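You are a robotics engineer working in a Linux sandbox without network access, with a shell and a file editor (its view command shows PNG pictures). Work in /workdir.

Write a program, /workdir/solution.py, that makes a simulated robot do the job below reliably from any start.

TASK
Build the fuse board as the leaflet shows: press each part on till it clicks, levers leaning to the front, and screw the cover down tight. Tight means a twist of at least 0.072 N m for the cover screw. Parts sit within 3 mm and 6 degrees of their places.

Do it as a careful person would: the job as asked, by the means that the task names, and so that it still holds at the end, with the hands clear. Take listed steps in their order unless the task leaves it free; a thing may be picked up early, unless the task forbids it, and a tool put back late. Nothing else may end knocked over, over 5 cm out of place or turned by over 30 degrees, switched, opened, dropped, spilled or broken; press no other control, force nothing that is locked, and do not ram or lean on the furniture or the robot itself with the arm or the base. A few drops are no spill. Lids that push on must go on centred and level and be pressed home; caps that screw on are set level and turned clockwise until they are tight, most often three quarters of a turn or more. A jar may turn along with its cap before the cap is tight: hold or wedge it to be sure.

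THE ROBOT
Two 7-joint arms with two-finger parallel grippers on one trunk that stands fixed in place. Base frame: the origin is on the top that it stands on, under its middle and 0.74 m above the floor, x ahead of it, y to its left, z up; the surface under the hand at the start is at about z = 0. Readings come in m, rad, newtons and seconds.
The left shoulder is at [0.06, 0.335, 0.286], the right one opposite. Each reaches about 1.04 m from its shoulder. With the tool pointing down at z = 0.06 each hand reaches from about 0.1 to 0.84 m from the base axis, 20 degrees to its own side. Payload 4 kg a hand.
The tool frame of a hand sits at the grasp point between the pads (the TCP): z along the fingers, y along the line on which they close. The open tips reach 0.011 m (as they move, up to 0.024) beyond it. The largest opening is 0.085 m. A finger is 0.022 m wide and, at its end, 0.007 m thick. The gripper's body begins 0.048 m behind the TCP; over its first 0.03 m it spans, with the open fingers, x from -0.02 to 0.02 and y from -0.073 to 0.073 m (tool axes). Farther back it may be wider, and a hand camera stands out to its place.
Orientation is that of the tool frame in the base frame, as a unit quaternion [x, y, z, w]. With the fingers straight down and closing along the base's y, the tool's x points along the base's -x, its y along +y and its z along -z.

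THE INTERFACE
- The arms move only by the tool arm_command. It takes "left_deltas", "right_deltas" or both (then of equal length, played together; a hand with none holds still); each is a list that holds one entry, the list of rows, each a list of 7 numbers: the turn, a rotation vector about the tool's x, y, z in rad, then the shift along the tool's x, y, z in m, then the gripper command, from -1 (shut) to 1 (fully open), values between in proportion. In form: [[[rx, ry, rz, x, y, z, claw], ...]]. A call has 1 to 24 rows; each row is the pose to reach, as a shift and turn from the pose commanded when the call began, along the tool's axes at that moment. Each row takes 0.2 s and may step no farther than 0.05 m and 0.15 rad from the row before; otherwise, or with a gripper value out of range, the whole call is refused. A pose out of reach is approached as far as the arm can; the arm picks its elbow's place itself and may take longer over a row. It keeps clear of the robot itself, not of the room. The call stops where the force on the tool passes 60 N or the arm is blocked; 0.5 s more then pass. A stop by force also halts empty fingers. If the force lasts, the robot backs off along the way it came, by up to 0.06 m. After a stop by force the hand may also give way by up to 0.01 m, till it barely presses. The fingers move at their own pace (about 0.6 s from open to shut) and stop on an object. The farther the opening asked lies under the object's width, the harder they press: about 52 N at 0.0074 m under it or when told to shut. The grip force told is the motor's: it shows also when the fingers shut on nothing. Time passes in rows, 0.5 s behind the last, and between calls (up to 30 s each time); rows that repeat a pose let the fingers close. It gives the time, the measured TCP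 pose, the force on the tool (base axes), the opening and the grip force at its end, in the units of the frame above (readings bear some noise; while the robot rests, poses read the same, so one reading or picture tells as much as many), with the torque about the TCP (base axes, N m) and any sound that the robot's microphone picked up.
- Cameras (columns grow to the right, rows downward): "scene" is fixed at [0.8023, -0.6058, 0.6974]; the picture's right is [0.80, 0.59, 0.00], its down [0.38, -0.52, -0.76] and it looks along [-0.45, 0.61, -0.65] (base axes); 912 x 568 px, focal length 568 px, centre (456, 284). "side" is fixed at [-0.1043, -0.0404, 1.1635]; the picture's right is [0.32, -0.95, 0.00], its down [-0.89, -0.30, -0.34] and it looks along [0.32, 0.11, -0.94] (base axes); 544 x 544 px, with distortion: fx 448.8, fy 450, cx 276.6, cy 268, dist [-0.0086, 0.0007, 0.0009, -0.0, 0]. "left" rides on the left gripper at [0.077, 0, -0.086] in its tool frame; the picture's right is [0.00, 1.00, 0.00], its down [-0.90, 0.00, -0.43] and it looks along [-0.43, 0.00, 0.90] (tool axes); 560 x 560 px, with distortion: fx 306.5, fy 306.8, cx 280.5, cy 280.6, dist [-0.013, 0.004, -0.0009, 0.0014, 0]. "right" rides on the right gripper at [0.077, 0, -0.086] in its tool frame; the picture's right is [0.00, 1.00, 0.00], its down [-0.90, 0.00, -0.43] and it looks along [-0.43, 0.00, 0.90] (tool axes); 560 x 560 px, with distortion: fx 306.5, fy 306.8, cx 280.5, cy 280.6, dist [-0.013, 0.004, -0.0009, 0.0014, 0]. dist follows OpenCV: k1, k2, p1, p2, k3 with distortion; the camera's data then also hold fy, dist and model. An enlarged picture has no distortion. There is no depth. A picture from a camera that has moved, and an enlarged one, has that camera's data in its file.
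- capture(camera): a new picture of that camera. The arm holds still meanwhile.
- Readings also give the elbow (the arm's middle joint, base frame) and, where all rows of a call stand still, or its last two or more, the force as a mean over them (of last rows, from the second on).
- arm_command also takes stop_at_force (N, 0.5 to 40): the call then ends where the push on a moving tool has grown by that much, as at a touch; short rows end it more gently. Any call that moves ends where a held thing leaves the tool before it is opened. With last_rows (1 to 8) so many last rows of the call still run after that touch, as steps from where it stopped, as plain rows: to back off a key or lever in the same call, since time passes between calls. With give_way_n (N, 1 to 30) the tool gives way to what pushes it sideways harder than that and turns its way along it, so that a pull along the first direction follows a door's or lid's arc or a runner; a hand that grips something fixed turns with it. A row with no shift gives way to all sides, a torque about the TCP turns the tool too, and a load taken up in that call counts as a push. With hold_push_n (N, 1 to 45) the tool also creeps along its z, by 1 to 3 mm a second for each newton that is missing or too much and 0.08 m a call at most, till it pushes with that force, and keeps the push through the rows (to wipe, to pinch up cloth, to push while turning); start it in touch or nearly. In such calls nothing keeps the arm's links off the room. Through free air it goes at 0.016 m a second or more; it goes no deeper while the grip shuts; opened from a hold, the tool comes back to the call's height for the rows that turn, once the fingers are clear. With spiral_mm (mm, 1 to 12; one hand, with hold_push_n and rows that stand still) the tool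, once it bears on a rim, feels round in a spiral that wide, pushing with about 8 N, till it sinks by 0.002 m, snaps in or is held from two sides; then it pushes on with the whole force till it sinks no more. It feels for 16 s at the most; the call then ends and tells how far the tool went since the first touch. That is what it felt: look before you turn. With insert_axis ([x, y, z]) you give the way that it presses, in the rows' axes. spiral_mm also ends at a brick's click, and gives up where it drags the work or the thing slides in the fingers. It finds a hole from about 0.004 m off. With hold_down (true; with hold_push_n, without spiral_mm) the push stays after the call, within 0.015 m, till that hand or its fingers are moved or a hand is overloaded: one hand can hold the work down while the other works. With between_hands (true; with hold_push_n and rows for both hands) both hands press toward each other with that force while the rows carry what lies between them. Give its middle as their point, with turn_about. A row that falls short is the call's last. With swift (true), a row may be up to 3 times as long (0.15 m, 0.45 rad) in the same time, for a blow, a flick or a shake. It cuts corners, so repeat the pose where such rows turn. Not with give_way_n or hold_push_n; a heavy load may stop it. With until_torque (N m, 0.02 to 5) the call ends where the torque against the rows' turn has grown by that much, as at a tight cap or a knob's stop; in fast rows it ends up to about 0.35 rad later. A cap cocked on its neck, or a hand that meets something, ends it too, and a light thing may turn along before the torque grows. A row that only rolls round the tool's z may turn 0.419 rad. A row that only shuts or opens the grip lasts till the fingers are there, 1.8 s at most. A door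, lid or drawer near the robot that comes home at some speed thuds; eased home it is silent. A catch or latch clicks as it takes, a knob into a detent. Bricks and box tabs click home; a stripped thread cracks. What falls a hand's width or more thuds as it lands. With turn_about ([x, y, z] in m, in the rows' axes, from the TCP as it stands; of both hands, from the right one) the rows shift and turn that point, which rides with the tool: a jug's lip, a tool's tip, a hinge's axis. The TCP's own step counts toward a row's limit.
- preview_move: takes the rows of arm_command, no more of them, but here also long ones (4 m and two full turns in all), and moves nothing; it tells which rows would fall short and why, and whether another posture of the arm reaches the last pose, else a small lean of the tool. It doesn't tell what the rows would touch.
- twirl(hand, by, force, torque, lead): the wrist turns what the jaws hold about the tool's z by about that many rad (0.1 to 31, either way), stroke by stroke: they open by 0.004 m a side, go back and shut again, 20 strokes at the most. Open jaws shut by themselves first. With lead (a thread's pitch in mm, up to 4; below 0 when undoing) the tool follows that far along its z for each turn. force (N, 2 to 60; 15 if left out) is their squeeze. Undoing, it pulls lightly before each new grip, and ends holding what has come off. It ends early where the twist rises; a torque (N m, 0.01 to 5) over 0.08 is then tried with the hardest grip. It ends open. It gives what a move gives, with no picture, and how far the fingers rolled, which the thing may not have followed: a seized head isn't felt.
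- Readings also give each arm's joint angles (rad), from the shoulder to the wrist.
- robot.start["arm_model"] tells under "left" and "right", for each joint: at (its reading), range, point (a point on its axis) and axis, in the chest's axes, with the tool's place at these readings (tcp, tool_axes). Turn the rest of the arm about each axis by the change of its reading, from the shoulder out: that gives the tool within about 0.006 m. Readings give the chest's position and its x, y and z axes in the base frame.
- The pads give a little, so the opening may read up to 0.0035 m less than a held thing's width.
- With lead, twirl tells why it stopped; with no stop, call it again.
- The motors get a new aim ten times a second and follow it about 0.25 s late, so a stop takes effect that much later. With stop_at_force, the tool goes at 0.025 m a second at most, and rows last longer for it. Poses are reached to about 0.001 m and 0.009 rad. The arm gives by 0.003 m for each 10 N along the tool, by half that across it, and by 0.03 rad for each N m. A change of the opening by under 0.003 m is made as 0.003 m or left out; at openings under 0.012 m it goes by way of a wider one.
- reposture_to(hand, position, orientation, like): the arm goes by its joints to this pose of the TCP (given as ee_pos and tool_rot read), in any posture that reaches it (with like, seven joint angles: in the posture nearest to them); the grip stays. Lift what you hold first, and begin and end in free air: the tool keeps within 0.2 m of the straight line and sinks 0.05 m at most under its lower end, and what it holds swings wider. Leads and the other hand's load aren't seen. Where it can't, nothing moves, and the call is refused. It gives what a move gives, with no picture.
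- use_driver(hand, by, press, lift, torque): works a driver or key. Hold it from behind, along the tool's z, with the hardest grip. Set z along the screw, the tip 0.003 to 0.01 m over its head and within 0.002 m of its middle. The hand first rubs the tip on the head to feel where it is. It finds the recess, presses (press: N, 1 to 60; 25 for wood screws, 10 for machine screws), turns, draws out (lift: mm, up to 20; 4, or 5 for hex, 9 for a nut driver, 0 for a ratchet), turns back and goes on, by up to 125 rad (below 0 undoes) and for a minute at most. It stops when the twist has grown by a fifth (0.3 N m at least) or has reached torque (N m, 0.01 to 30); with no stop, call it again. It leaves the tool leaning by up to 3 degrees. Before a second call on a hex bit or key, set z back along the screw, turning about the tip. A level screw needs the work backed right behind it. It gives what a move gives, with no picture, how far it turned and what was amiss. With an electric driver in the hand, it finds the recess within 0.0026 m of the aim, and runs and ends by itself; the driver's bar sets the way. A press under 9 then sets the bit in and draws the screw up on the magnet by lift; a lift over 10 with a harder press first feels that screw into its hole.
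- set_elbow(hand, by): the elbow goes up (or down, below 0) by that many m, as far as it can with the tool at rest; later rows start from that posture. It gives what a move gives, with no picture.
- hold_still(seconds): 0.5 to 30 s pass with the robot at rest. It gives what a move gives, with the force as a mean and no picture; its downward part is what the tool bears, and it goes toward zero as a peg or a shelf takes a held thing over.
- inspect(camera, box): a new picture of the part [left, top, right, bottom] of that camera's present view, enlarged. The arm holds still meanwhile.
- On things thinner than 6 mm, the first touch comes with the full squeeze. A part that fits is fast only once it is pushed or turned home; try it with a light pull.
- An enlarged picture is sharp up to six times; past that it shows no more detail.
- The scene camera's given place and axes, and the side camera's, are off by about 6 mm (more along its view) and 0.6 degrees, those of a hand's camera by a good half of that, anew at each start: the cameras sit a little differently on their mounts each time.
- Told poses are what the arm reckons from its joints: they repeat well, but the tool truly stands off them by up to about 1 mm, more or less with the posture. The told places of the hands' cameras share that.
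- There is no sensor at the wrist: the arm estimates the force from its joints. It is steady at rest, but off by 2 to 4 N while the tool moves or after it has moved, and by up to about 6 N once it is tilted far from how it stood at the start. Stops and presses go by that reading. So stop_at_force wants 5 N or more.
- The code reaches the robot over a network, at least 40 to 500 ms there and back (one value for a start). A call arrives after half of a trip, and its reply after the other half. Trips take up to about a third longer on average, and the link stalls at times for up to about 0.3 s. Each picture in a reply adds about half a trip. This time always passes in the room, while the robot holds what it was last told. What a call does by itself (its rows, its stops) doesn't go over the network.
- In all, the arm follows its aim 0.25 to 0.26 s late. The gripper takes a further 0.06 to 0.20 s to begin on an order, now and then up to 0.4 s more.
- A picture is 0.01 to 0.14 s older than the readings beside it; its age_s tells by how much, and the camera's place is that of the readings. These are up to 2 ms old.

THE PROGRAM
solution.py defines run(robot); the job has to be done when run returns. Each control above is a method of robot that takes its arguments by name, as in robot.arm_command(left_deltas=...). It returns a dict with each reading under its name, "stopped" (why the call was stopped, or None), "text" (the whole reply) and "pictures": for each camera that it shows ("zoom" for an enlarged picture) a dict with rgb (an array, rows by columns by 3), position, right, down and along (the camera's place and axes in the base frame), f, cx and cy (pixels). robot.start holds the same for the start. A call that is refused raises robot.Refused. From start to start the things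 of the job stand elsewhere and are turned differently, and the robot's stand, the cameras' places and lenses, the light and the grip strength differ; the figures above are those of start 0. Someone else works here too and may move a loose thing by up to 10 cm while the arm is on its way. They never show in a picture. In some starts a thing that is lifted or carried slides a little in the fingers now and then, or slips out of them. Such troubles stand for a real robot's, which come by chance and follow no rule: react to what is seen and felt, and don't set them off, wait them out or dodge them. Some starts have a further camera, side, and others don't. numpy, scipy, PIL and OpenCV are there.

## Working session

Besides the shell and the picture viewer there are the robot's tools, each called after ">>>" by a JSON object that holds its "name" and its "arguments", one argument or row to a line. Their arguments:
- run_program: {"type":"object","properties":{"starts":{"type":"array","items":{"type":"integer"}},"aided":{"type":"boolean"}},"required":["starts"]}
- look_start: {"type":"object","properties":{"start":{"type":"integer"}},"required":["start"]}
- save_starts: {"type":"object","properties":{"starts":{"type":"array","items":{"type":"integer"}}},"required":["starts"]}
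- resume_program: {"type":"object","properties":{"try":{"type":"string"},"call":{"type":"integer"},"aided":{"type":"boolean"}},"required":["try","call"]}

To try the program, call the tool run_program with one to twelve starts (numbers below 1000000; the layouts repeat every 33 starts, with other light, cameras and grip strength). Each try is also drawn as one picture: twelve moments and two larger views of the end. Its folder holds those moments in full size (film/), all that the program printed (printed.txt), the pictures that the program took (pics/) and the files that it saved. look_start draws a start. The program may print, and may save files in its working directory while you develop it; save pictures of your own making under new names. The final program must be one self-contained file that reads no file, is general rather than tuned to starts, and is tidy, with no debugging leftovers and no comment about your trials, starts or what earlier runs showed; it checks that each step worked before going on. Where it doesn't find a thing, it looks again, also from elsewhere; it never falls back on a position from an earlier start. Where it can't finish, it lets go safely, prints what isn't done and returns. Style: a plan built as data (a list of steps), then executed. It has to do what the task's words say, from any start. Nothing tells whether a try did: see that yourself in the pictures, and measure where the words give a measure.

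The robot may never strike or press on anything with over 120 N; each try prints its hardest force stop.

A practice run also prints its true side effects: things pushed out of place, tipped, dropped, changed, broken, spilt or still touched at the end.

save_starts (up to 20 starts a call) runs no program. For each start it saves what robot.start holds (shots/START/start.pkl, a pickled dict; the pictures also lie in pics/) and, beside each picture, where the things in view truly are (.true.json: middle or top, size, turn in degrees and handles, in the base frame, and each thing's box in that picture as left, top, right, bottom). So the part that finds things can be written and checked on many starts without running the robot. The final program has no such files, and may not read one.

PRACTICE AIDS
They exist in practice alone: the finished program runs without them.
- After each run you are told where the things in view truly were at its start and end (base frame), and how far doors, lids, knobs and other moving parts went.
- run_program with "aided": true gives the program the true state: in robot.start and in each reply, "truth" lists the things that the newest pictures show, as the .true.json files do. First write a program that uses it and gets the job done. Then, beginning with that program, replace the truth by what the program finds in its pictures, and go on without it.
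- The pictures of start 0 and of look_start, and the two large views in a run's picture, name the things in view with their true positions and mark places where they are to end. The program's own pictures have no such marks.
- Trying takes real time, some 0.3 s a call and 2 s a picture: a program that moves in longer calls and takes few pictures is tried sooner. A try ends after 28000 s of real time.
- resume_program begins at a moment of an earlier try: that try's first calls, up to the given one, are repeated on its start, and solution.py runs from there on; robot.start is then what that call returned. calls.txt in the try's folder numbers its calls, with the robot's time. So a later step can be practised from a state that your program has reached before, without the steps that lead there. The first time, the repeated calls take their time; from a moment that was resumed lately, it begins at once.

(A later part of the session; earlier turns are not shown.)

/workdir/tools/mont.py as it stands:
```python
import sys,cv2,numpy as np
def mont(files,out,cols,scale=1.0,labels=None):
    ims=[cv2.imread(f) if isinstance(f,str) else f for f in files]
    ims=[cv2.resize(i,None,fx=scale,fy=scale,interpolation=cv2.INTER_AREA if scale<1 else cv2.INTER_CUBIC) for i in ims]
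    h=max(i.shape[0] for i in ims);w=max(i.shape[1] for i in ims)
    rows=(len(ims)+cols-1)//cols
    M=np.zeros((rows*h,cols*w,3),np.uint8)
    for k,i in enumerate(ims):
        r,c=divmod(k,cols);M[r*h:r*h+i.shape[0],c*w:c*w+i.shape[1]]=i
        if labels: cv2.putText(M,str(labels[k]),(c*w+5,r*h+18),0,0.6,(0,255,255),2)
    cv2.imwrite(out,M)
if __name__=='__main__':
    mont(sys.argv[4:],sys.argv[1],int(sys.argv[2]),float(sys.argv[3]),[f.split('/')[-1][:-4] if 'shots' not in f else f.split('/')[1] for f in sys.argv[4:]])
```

View /workdir/tmp/a.png

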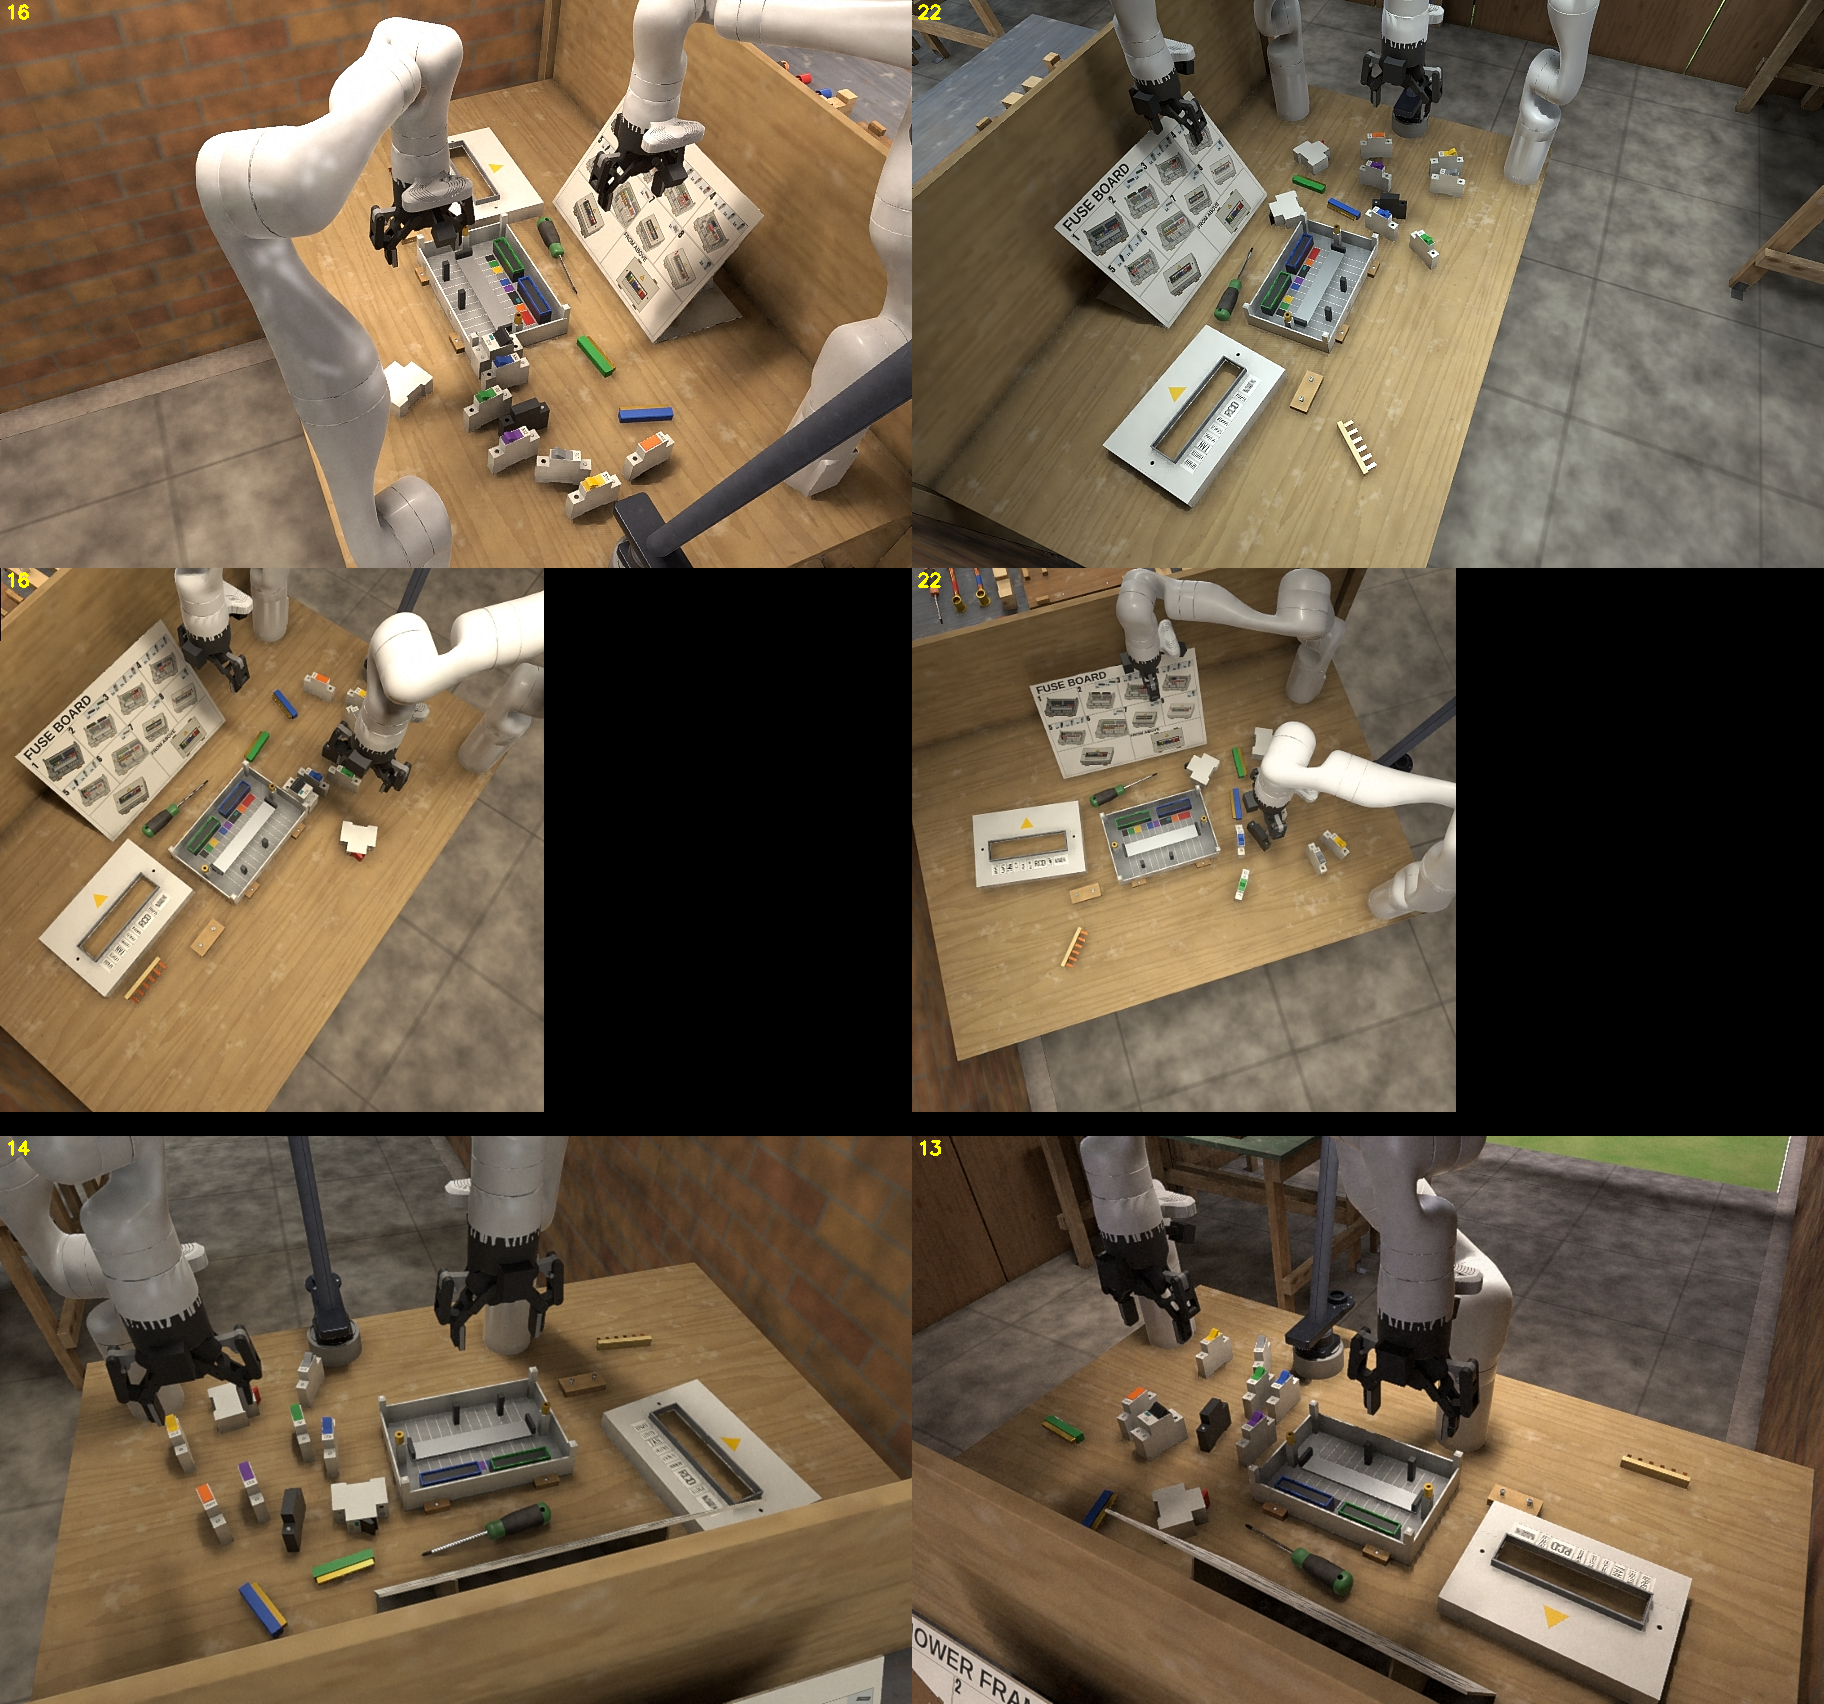

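View /workdir/tmp/b.png

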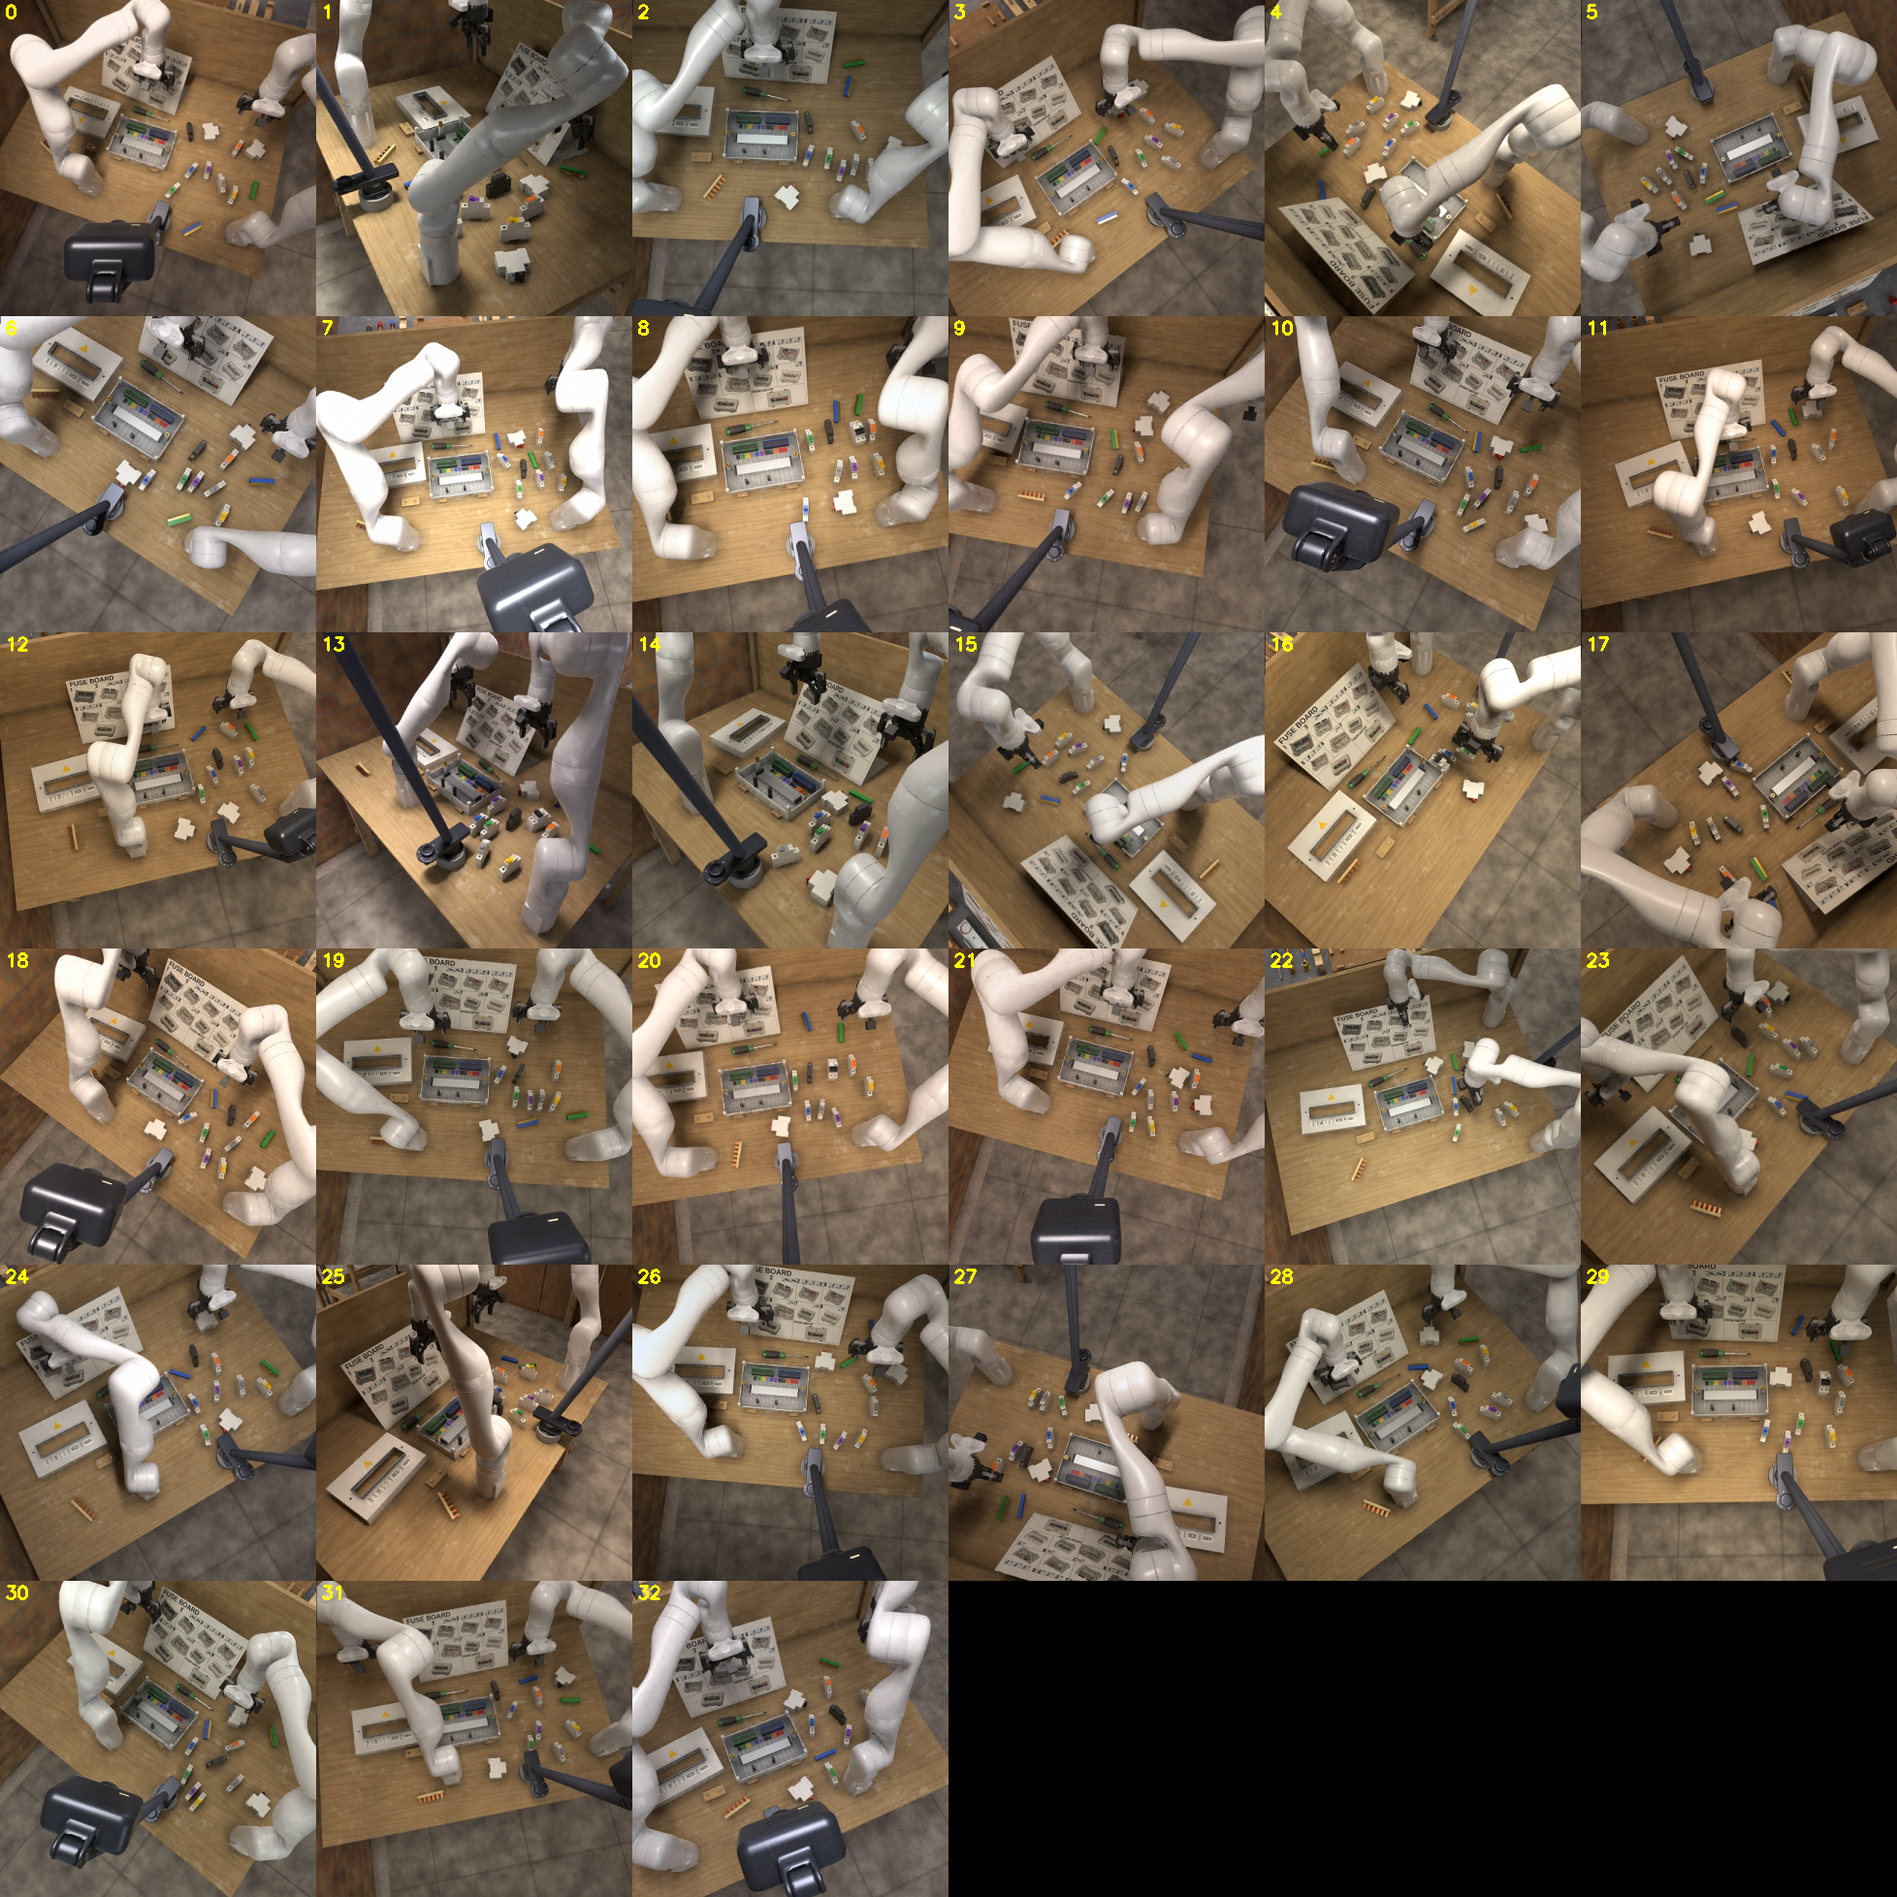

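```bash
cd /workdir; cat > tools/explib.py <<'E'
import numpy as np, math, pickle, json
from scipy.spatial.transform import Rotation as Rot
np.set_printoptions(precision=4, suppress=True, linewidth=160)
def unit(v):
    v=np.asarray(v,float); return v/np.linalg.norm(v)
def Rz(a): return Rot.from_rotvec([0,0,a]).as_matrix()
def rv(v): return Rot.from_rotvec(v).as_matrix()
DOWN=np.diag([-1.,1,-1])
class Arm:
    def __init__(s,robot,side):
        s.r=robot;s.side=side;s.take(robot.start);s.sync();s.g=s.op/0.085*2-1; s.g=min(1,s.g)
    def take(s,o):
        s.o=o;s.mp=np.array(o[s.side+'_ee_pos']);s.mR=Rot.from_quat(o[s.side+'_tool_rot']).as_matrix()
        s.F=np.array(o[s.side+'_ft_force']);s.T=np.array(o[s.side+'_wrist_torque']);s.op=o[s.side+'_opening'];s.q=np.array(o[s.side+'_joint angles'])
    def sync(s): s.p=s.mp.copy();s.R=s.mR.copy()
    def rows(s,poses,**kw):
        rows=[list(Rot.from_matrix(s.R.T@R).as_rotvec())+list(s.R.T@(p-s.p))+[g] for p,R,g in poses]
        o=s.r.arm_command(**{s.side+'_deltas':[[[float(x) for x in r] for r in rows]]},**kw)
        s.take(o)
        s.p,s.R,s.g=poses[-1]
        if o['stopped'] or kw.get('hold_push_n'): s.sync()
        return o
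    def go(s,p=None,R=None,w=None,step=0.04,astep=0.13,**kw):
        p=s.p if p is None else np.array(p,float);R=s.R if R is None else R
        g=s.g if w is None else w/0.085*2-1
        p0,R0=s.p,s.R;d=Rot.from_matrix(R0.T@R).as_rotvec()
        n=max(1,math.ceil(np.linalg.norm(p-p0)/step),math.ceil(np.linalg.norm(d)/astep))
        P=[(p0+(p-p0)*k/n,R0@rv(d*k/n),g) for k in range(1,n+1)]
        for i in range(0,n,24):
            o=s.rows(P[i:i+24],**kw)
            if o['stopped']: print('STOP',o['stopped']);break
        return o
    def rep(s,tag=''):
        print(tag,s.side,'p',s.mp,'err',(s.mp-s.p)*1000,'rerr',Rot.from_matrix(s.mR@s.R.T).as_rotvec(),'F',s.F,'T',s.T,'op',s.op,'q',s.q,'t',s.o['time_s'])
def thing(o,name):
    return [t for t in o['truth'] if t['name']==name]
E
cat > tmp/e1.py <<'E'
def run(robot):
    print(robot.start.keys()); print(robot.start.get('truth'))
    print([m for m in dir(robot) if not m.startswith('_')])
    L=Arm(robot,'left')
    o=L.go([0.36,0.29,0.36],rv([0,-0.5,0])@DOWN)
    print(o['text']); print(o.keys()); print(o['pictures'].keys())
    L.rep()
    o=robot.capture(camera='left'); print(o['text'])
    for b in ([100,40,280,220],[280,40,460,220],[100,180,280,360],[280,180,460,360]):
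        o=robot.inspect(camera='left',box=b); print({k:(v if k!='rgb' else v.shape) for k,v in o['pictures']['zoom'].items()})
E
cat tools/explib.py tmp/e1.py > solution.py
```

```text
(no output)
```

>>> {"name": "run_program", "arguments": {
  "starts": [0],
  "aided": true
}}

```text
start 0: the program ran to its end; ended at 4 s after 6 calls; force stops 0; side effects: none; picture: runs/003_start0/film.png
truly, at the start (base frame, m): fuse board cover middle [0.384, 0.505, 0.025], turned 88.0 degrees; blank module middle [0.442, -0.008, 0.036], turned -65.0 degrees; green breaker middle [0.142, -0.018, 0.041], turned -115.0 degrees; yellow breaker middle [0.206, -0.271, 0.041], turned -95.0 degrees; grey breaker middle [0.24, -0.212, 0.041], turned -66.0 degrees; blue breaker middle [0.255, -0.07, 0.041], turned -110.0 degrees; purple breaker middle [0.279, -0.138, 0.041], turned -84.0 degrees; earth leakage trip middle [0.479, -0.109, 0.018], turned -103.0 degrees; surge module middle [0.431, -0.243, 0.037], turned -104.0 degrees; main isolator middle [0.451, -0.336, 0.018], turned -152.0 degrees; busbar middle [0.157, 0.599, 0.01], turned -113.0 degrees; green terminal bar middle [0.267, -0.368, 0.008], turned -2.0 degrees; blue terminal bar middle [0.016, -0.146, 0.008], turned -44.0 degrees; cover screw middle [0.225, 0.442, 0.016], turned -90.0 degrees; cover screw middle [0.225, 0.398, 0.016], turned -90.0 degrees; green screwdriver middle [0.478, 0.198, 0.015], turned -91.0 degrees
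truly, at the end (base frame, m): fuse board cover middle [0.384, 0.505, 0.025], turned 88.0 degrees; blank module middle [0.442, -0.008, 0.036], turned -65.0 degrees; green breaker middle [0.142, -0.018, 0.041], turned -115.0 degrees; yellow breaker middle [0.206, -0.271, 0.041], turned -95.0 degrees; grey breaker middle [0.24, -0.212, 0.041], turned -66.0 degrees; blue breaker middle [0.255, -0.07, 0.041], turned -110.0 degrees; purple breaker middle [0.279, -0.138, 0.041], turned -84.0 degrees; earth leakage trip middle [0.479, -0.109, 0.018], turned -103.0 degrees; surge module middle [0.431, -0.243, 0.037], turned -104.0 degrees; main isolator middle [0.451, -0.336, 0.018], turned -152.0 degrees; busbar middle [0.157, 0.599, 0.01], turned -113.0 degrees; green terminal bar middle [0.267, -0.368, 0.008], turned -2.0 degrees; blue terminal bar middle [0.016, -0.146, 0.008], turned -44.0 degrees; green screwdriver middle [0.478, 0.198, 0.015], turned -91.0 degrees; leaflet middle [0.635, 0.287, 0.133], turned -97.0 degrees
479, 0.254, 0.015]]}]
['Refused', 'start']
time_s: 1.5
left_ee_pos: [0.3599, 0.2903, 0.3603]
left_tool_rot: [0.001, 0.969, -0.003, 0.249]
left_ft_force: [0.4, -1.2, 1.0]
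left_wrist_torque: [0.1, 0.2, 0.08]
left_opening: 0.0851
left_gripper_force: 0.0
left_joint angles: [-0.106, -0.386, -0.195, 2.087, -0.042, 0.93, 3.068]
left_elbow: [-0.099, 0.3179, 0.6751]
right_ee_pos: [0.4074, -0.2133, 0.3694]
right_tool_rot: [0.0, 1.0, 0.001, 0.0]
right_ft_force: [0.6, -0.4, -0.5]
right_wrist_torque: [0.05, 0.16, -0.09]
right_opening: 0.0851
right_gripper_force: 0.1
right_joint angles: [-0.607, 0.347, -1.297, 1.496, 0.333, 1.548, 2.461]
right_elbow: [0.1673, -0.417, 0.6842]
left joints allow a turn about the tool's z of: [1.571, -6.283]
chest position: [-0.0, -0.0001, 0.2857]
chest axes: [[1.0, 0.0001, 0.0], [-0.0001, 1.0, 0.0], [0.0, 0.0, 1.0]]
dict_keys(['stopped', 'text', 'time_s', 'left_ee_pos', 'left_tool_rot', 'left_ft_force', 'left_wrist_torque', 'left_opening', 'left_gripper_force', 'left_joint angles', 'left_elbow', 'right_ee_pos', 'right_tool_rot', 'right_ft_force', 'right_wrist_torque', 'right_opening', 'right_gripper_force', 'right_joint angles', 'right_elbow', "left joints allow a turn about the tool's z of", 'chest position', 'chest axes', 'truth', 'pictures'])
dict_keys([])
 left p [0.3599 0.2903 0.3603] err [-0.1  0.3  0.3] rerr [-0.0053 -0.003  -0.0034] F [ 0.4 -1.2  1. ] T [0.1  0.2  0.08] op 0.0851 q [-0.106 -0.386 -0.195  2.087 -0.042  0.93   3.068] t 1.5
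taken
{'position': array([0.2517, 0.291 , 0.3982]), 'right': array([0.0036, 1.    , 0.0003]), 'down': array([ 0.5885, -0.0024,  0.8085]), 'along': array([ 0.8085, -0.0027, -0.5885]), 'f': 942.5, 'cx': 561.4, 'cy': 745.6, 'age_s': 0.044, 'rgb': (560, 560, 3)}
{'position': array([0.2518, 0.291 , 0.3982]), 'right': array([0.0035, 1.    , 0.0002]), 'down': array([ 0.5889, -0.0022,  0.8082]), 'along': array([ 0.8082, -0.0027, -0.5889]), 'f': 948.5, 'cx': 2.3, 'cy': 747.2, 'age_s': 0.044, 'rgb': (560, 560, 3)}
{'position': array([0.2519, 0.2911, 0.3983]), 'right': array([0.0037, 1.    , 0.0003]), 'down': array([ 0.5891, -0.0024,  0.808 ]), 'along': array([ 0.808 , -0.0028, -0.5891]), 'f': 946.0, 'cx': 561.4, 'cy': 312.4, 'age_s': 0.044, 'rgb': (560, 560, 3)}
{'position': array([0.2519, 0.2911, 0.3983]), 'right': array([0.0038, 1.    , 0.0003]), 'down': array([ 0.589 , -0.0024,  0.8081]), 'along': array([ 0.8081, -0.0028, -0.589 ]), 'f': 950.6, 'cx': 1.6, 'cy': 312.4, 'age_s': 0.04, 'rgb': (560, 560, 3)}
```

```bash
cd /workdir; ls -R runs/003_start0; cat runs/003_start0/calls.txt; python3 tools/mont.py tmp/a.png 3 1 runs/003_start0/pics/*.png
```

```text
runs/003_start0:
calls.txt
film
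film.png
pics
printed.txt
solution.py

runs/003_start0/film:
00_0s.png
01_0s.png
02_0s.png
03_0s.png
04_0s.png
05_0s.png
06_4s.png
07_4s.png
08_4s.png
09_4s.png
10_4s.png
11_4s.png

runs/003_start0/pics:
000_left.json
000_left.png
000_right.json
000_right.png
000_scene.json
000_scene.png
000_side.json
000_side.png
002_left.json
002_left.png
003_zoom.json
003_zoom.png
004_zoom.json
004_zoom.png
005_zoom.json
005_zoom.png
006_zoom.json
006_zoom.png
1 1.5 s arm_command
2 1.8 s capture
3 2.2 s inspect
4 2.6 s inspect
5 3.0 s inspect
6 3.5 s inspect
```

View /workdir/tmp/a.png

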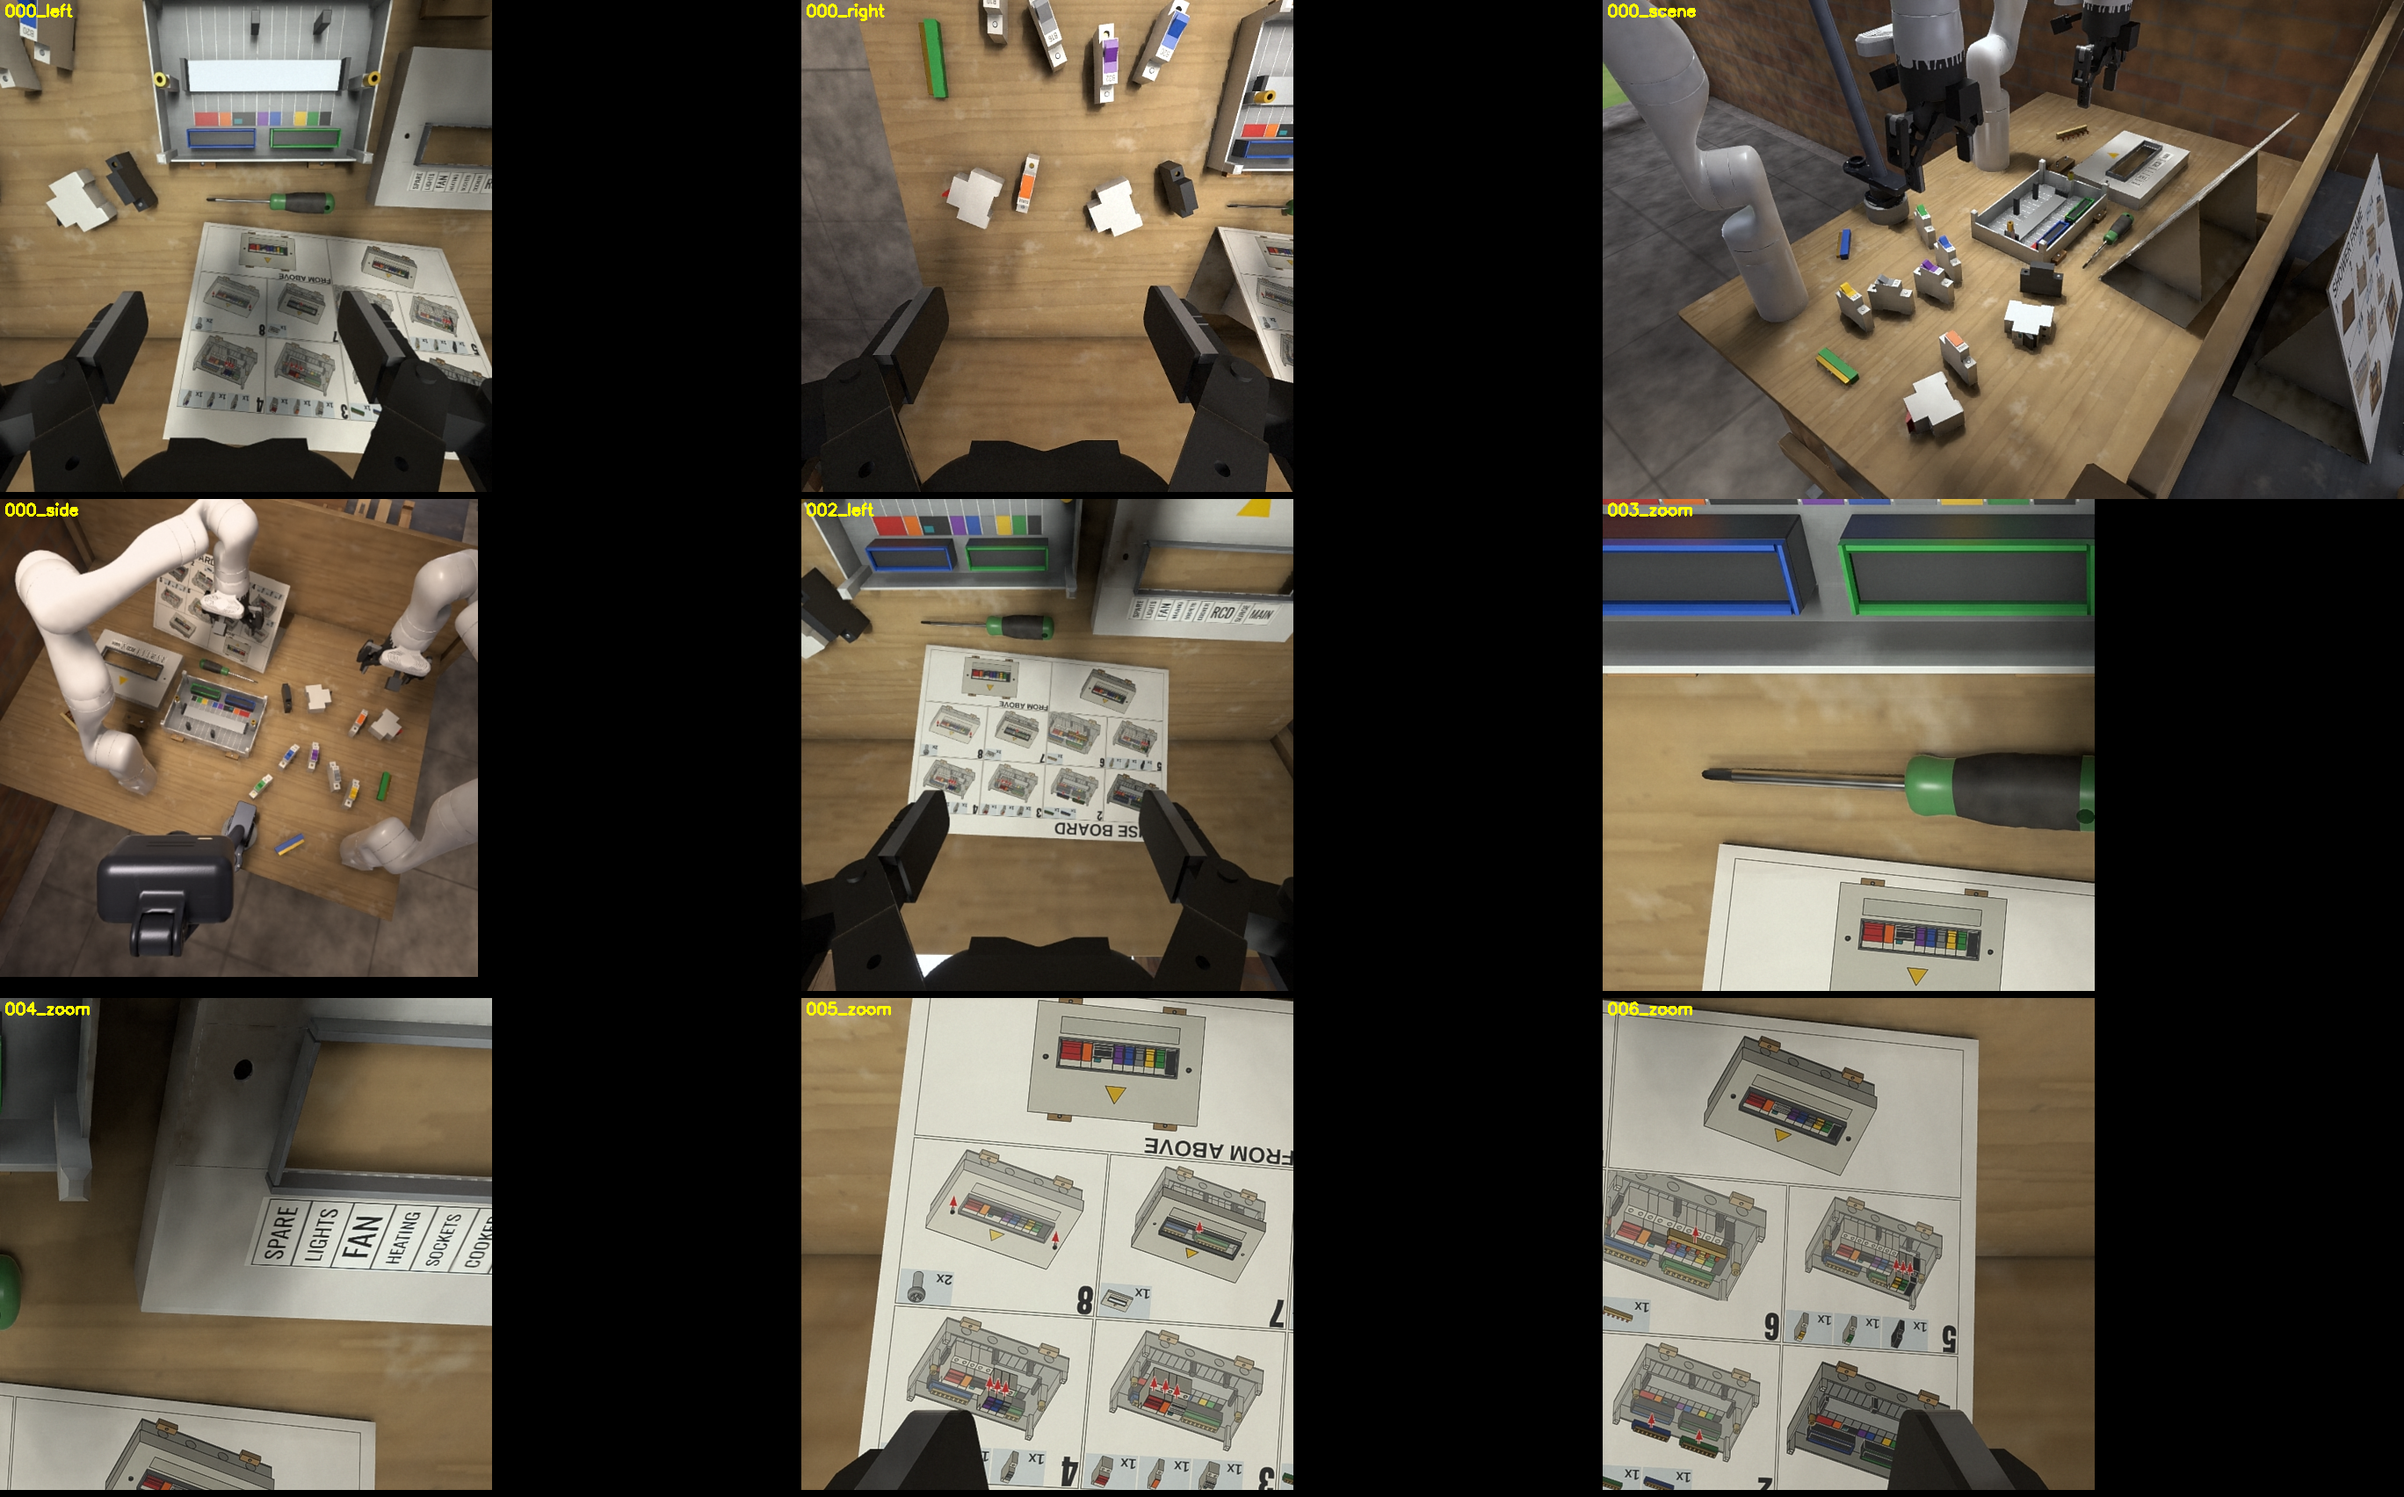

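View /workdir/runs/003_start0/film.png

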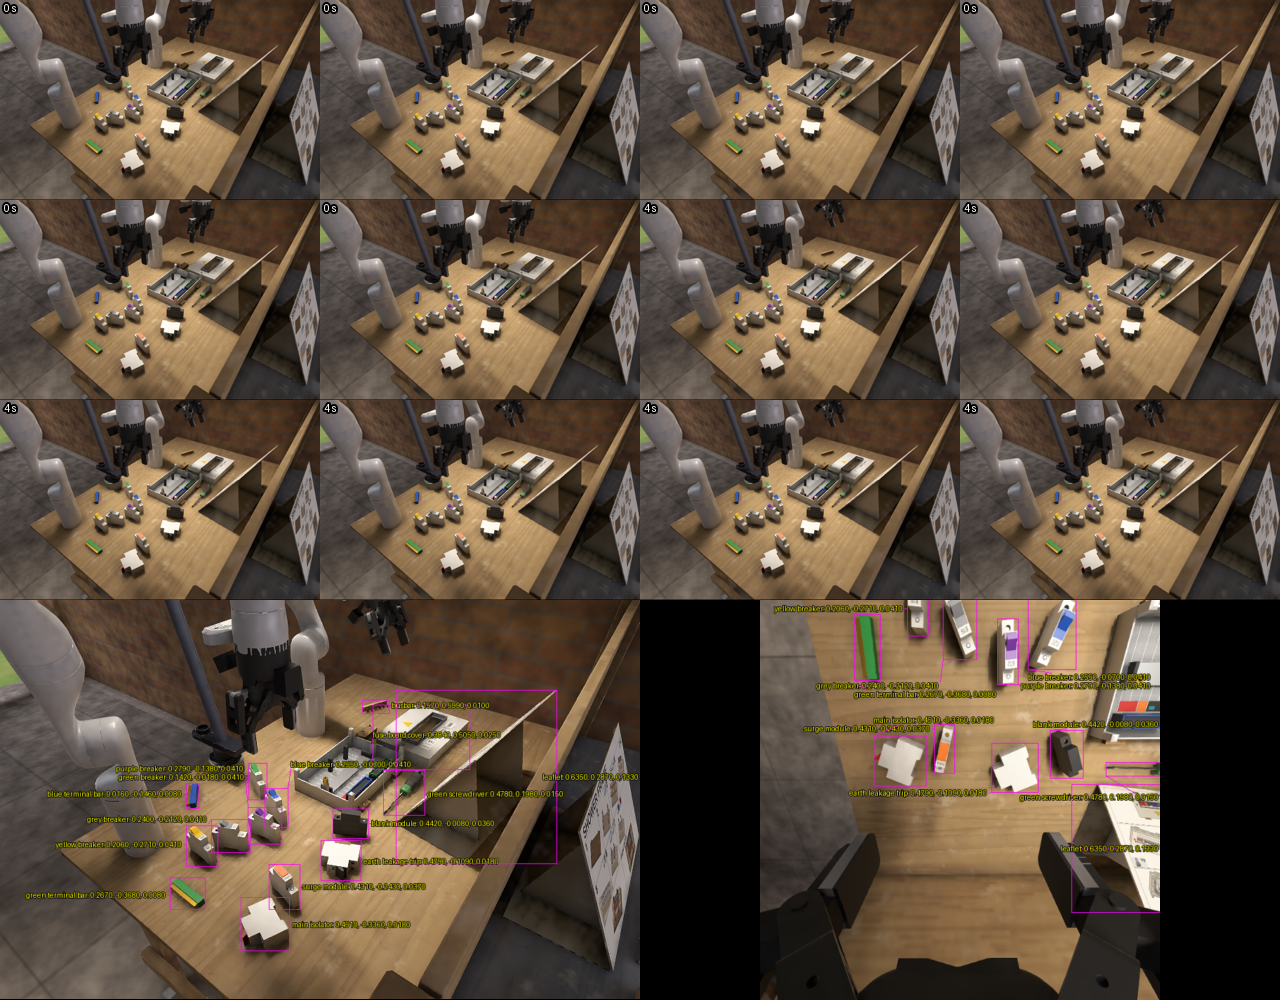

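```bash
cd /workdir; cat >> tools/explib.py <<'E'
def proj(pic,P):
    d=np.asarray(P,float)-pic['position']
    x=d@pic['right']/(d@pic['along']);y=d@pic['down']/(d@pic['along'])
    return np.array([pic['cx']+pic['f']*x,pic['cy']+pic.get('fy',pic['f'])*y])
def zoom(robot,pic,cam,P,half):
    u,v=proj(pic,P);b=[u-half,v-half,u+half,v+half]
    H,W=pic['rgb'].shape[:2]
    b=[max(0,b[0]),max(0,b[1]),min(W,b[2]),min(H,b[3])]
    return robot.inspect(camera=cam,box=[int(round(x)) for x in b])['pictures']['zoom']
E
cat > tmp/e1.py <<'E'
def run(robot):
    L=Arm(robot,'left')
    o=L.go([0.42,0.30,0.42],rv([0,-0.75,0])@DOWN)
    pic=robot.capture(camera='left')['pictures']['left']
    c=np.array([0.635,0.287,0.133]);ex=Rz(math.radians(-97))@[1,0,0];ey=Rz(math.radians(-97))@[0,1,0]
    up=unit(ey*0.193+np.array([0,0,0.265]))
    for v in (0.075,-0.01):
        for u in (-0.15,-0.05,0.05,0.15):
            zoom(robot,pic,'left',c+ex*u+up*v,44)
    for u in (-0.1,0.1): zoom(robot,pic,'left',c+ex*u-up*0.1,44)
E
cat tools/explib.py tmp/e1.py > solution.py
```

```text
(no output)
```

>>> {"name": "run_program", "arguments": {
  "starts": [0]
}}

```text
start 0: the program ran to its end; ended at 7 s after 12 calls; force stops 0; side effects: none; picture: runs/004_start0/film.png
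truly, at the start (base frame, m): fuse board cover middle [0.384, 0.505, 0.025], turned 88.0 degrees; blank module middle [0.442, -0.008, 0.036], turned -65.0 degrees; green breaker middle [0.142, -0.018, 0.041], turned -115.0 degrees; yellow breaker middle [0.206, -0.271, 0.041], turned -95.0 degrees; grey breaker middle [0.24, -0.212, 0.041], turned -66.0 degrees; blue breaker middle [0.255, -0.07, 0.041], turned -110.0 degrees; purple breaker middle [0.279, -0.138, 0.041], turned -84.0 degrees; earth leakage trip middle [0.479, -0.109, 0.018], turned -103.0 degrees; surge module middle [0.431, -0.243, 0.037], turned -104.0 degrees; main isolator middle [0.451, -0.336, 0.018], turned -152.0 degrees; busbar middle [0.157, 0.599, 0.01], turned -113.0 degrees; green terminal bar middle [0.267, -0.368, 0.008], turned -2.0 degrees; blue terminal bar middle [0.016, -0.146, 0.008], turned -44.0 degrees; cover screw middle [0.225, 0.442, 0.016], turned -90.0 degrees; cover screw middle [0.225, 0.398, 0.016], turned -90.0 degrees; green screwdriver middle [0.478, 0.198, 0.015], turned -91.0 degrees
truly, at the end (base frame, m): fuse board cover middle [0.384, 0.505, 0.025], turned 88.0 degrees; blank module middle [0.442, -0.008, 0.036], turned -65.0 degrees; green breaker middle [0.142, -0.018, 0.041], turned -115.0 degrees; yellow breaker middle [0.206, -0.271, 0.041], turned -95.0 degrees; grey breaker middle [0.24, -0.212, 0.041], turned -66.0 degrees; blue breaker middle [0.255, -0.07, 0.041], turned -110.0 degrees; purple breaker middle [0.279, -0.138, 0.041], turned -84.0 degrees; earth leakage trip middle [0.479, -0.109, 0.018], turned -103.0 degrees; surge module middle [0.431, -0.243, 0.037], turned -104.0 degrees; main isolator middle [0.451, -0.336, 0.018],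 turned -152.0 degrees; busbar middle [0.157, 0.599, 0.01], turned -113.0 degrees; green terminal bar middle [0.267, -0.368, 0.008], turned -2.0 degrees; blue terminal bar middle [0.016, -0.146, 0.008], turned -44.0 degrees; leaflet middle [0.635, 0.287, 0.133], turned -97.0 degrees; green screwdriver middle [0.478, 0.198, 0.015], turned -91.0 degrees
```

```bash
cd /workdir; python3 - <<'E'
import sys;sys.path.insert(0,'tools')
from mont import *
import glob
f=sorted(glob.glob('runs/004_start0/pics/*zoom.png'))
ims=[cv2.imread(x)[::-1,::-1].copy() for x in f]
mont(ims[:9],'tmp/a.png',3,1.1)
mont([ims[9]],'tmp/b.png',3,1.1)
E
```

```text
(no output)
```

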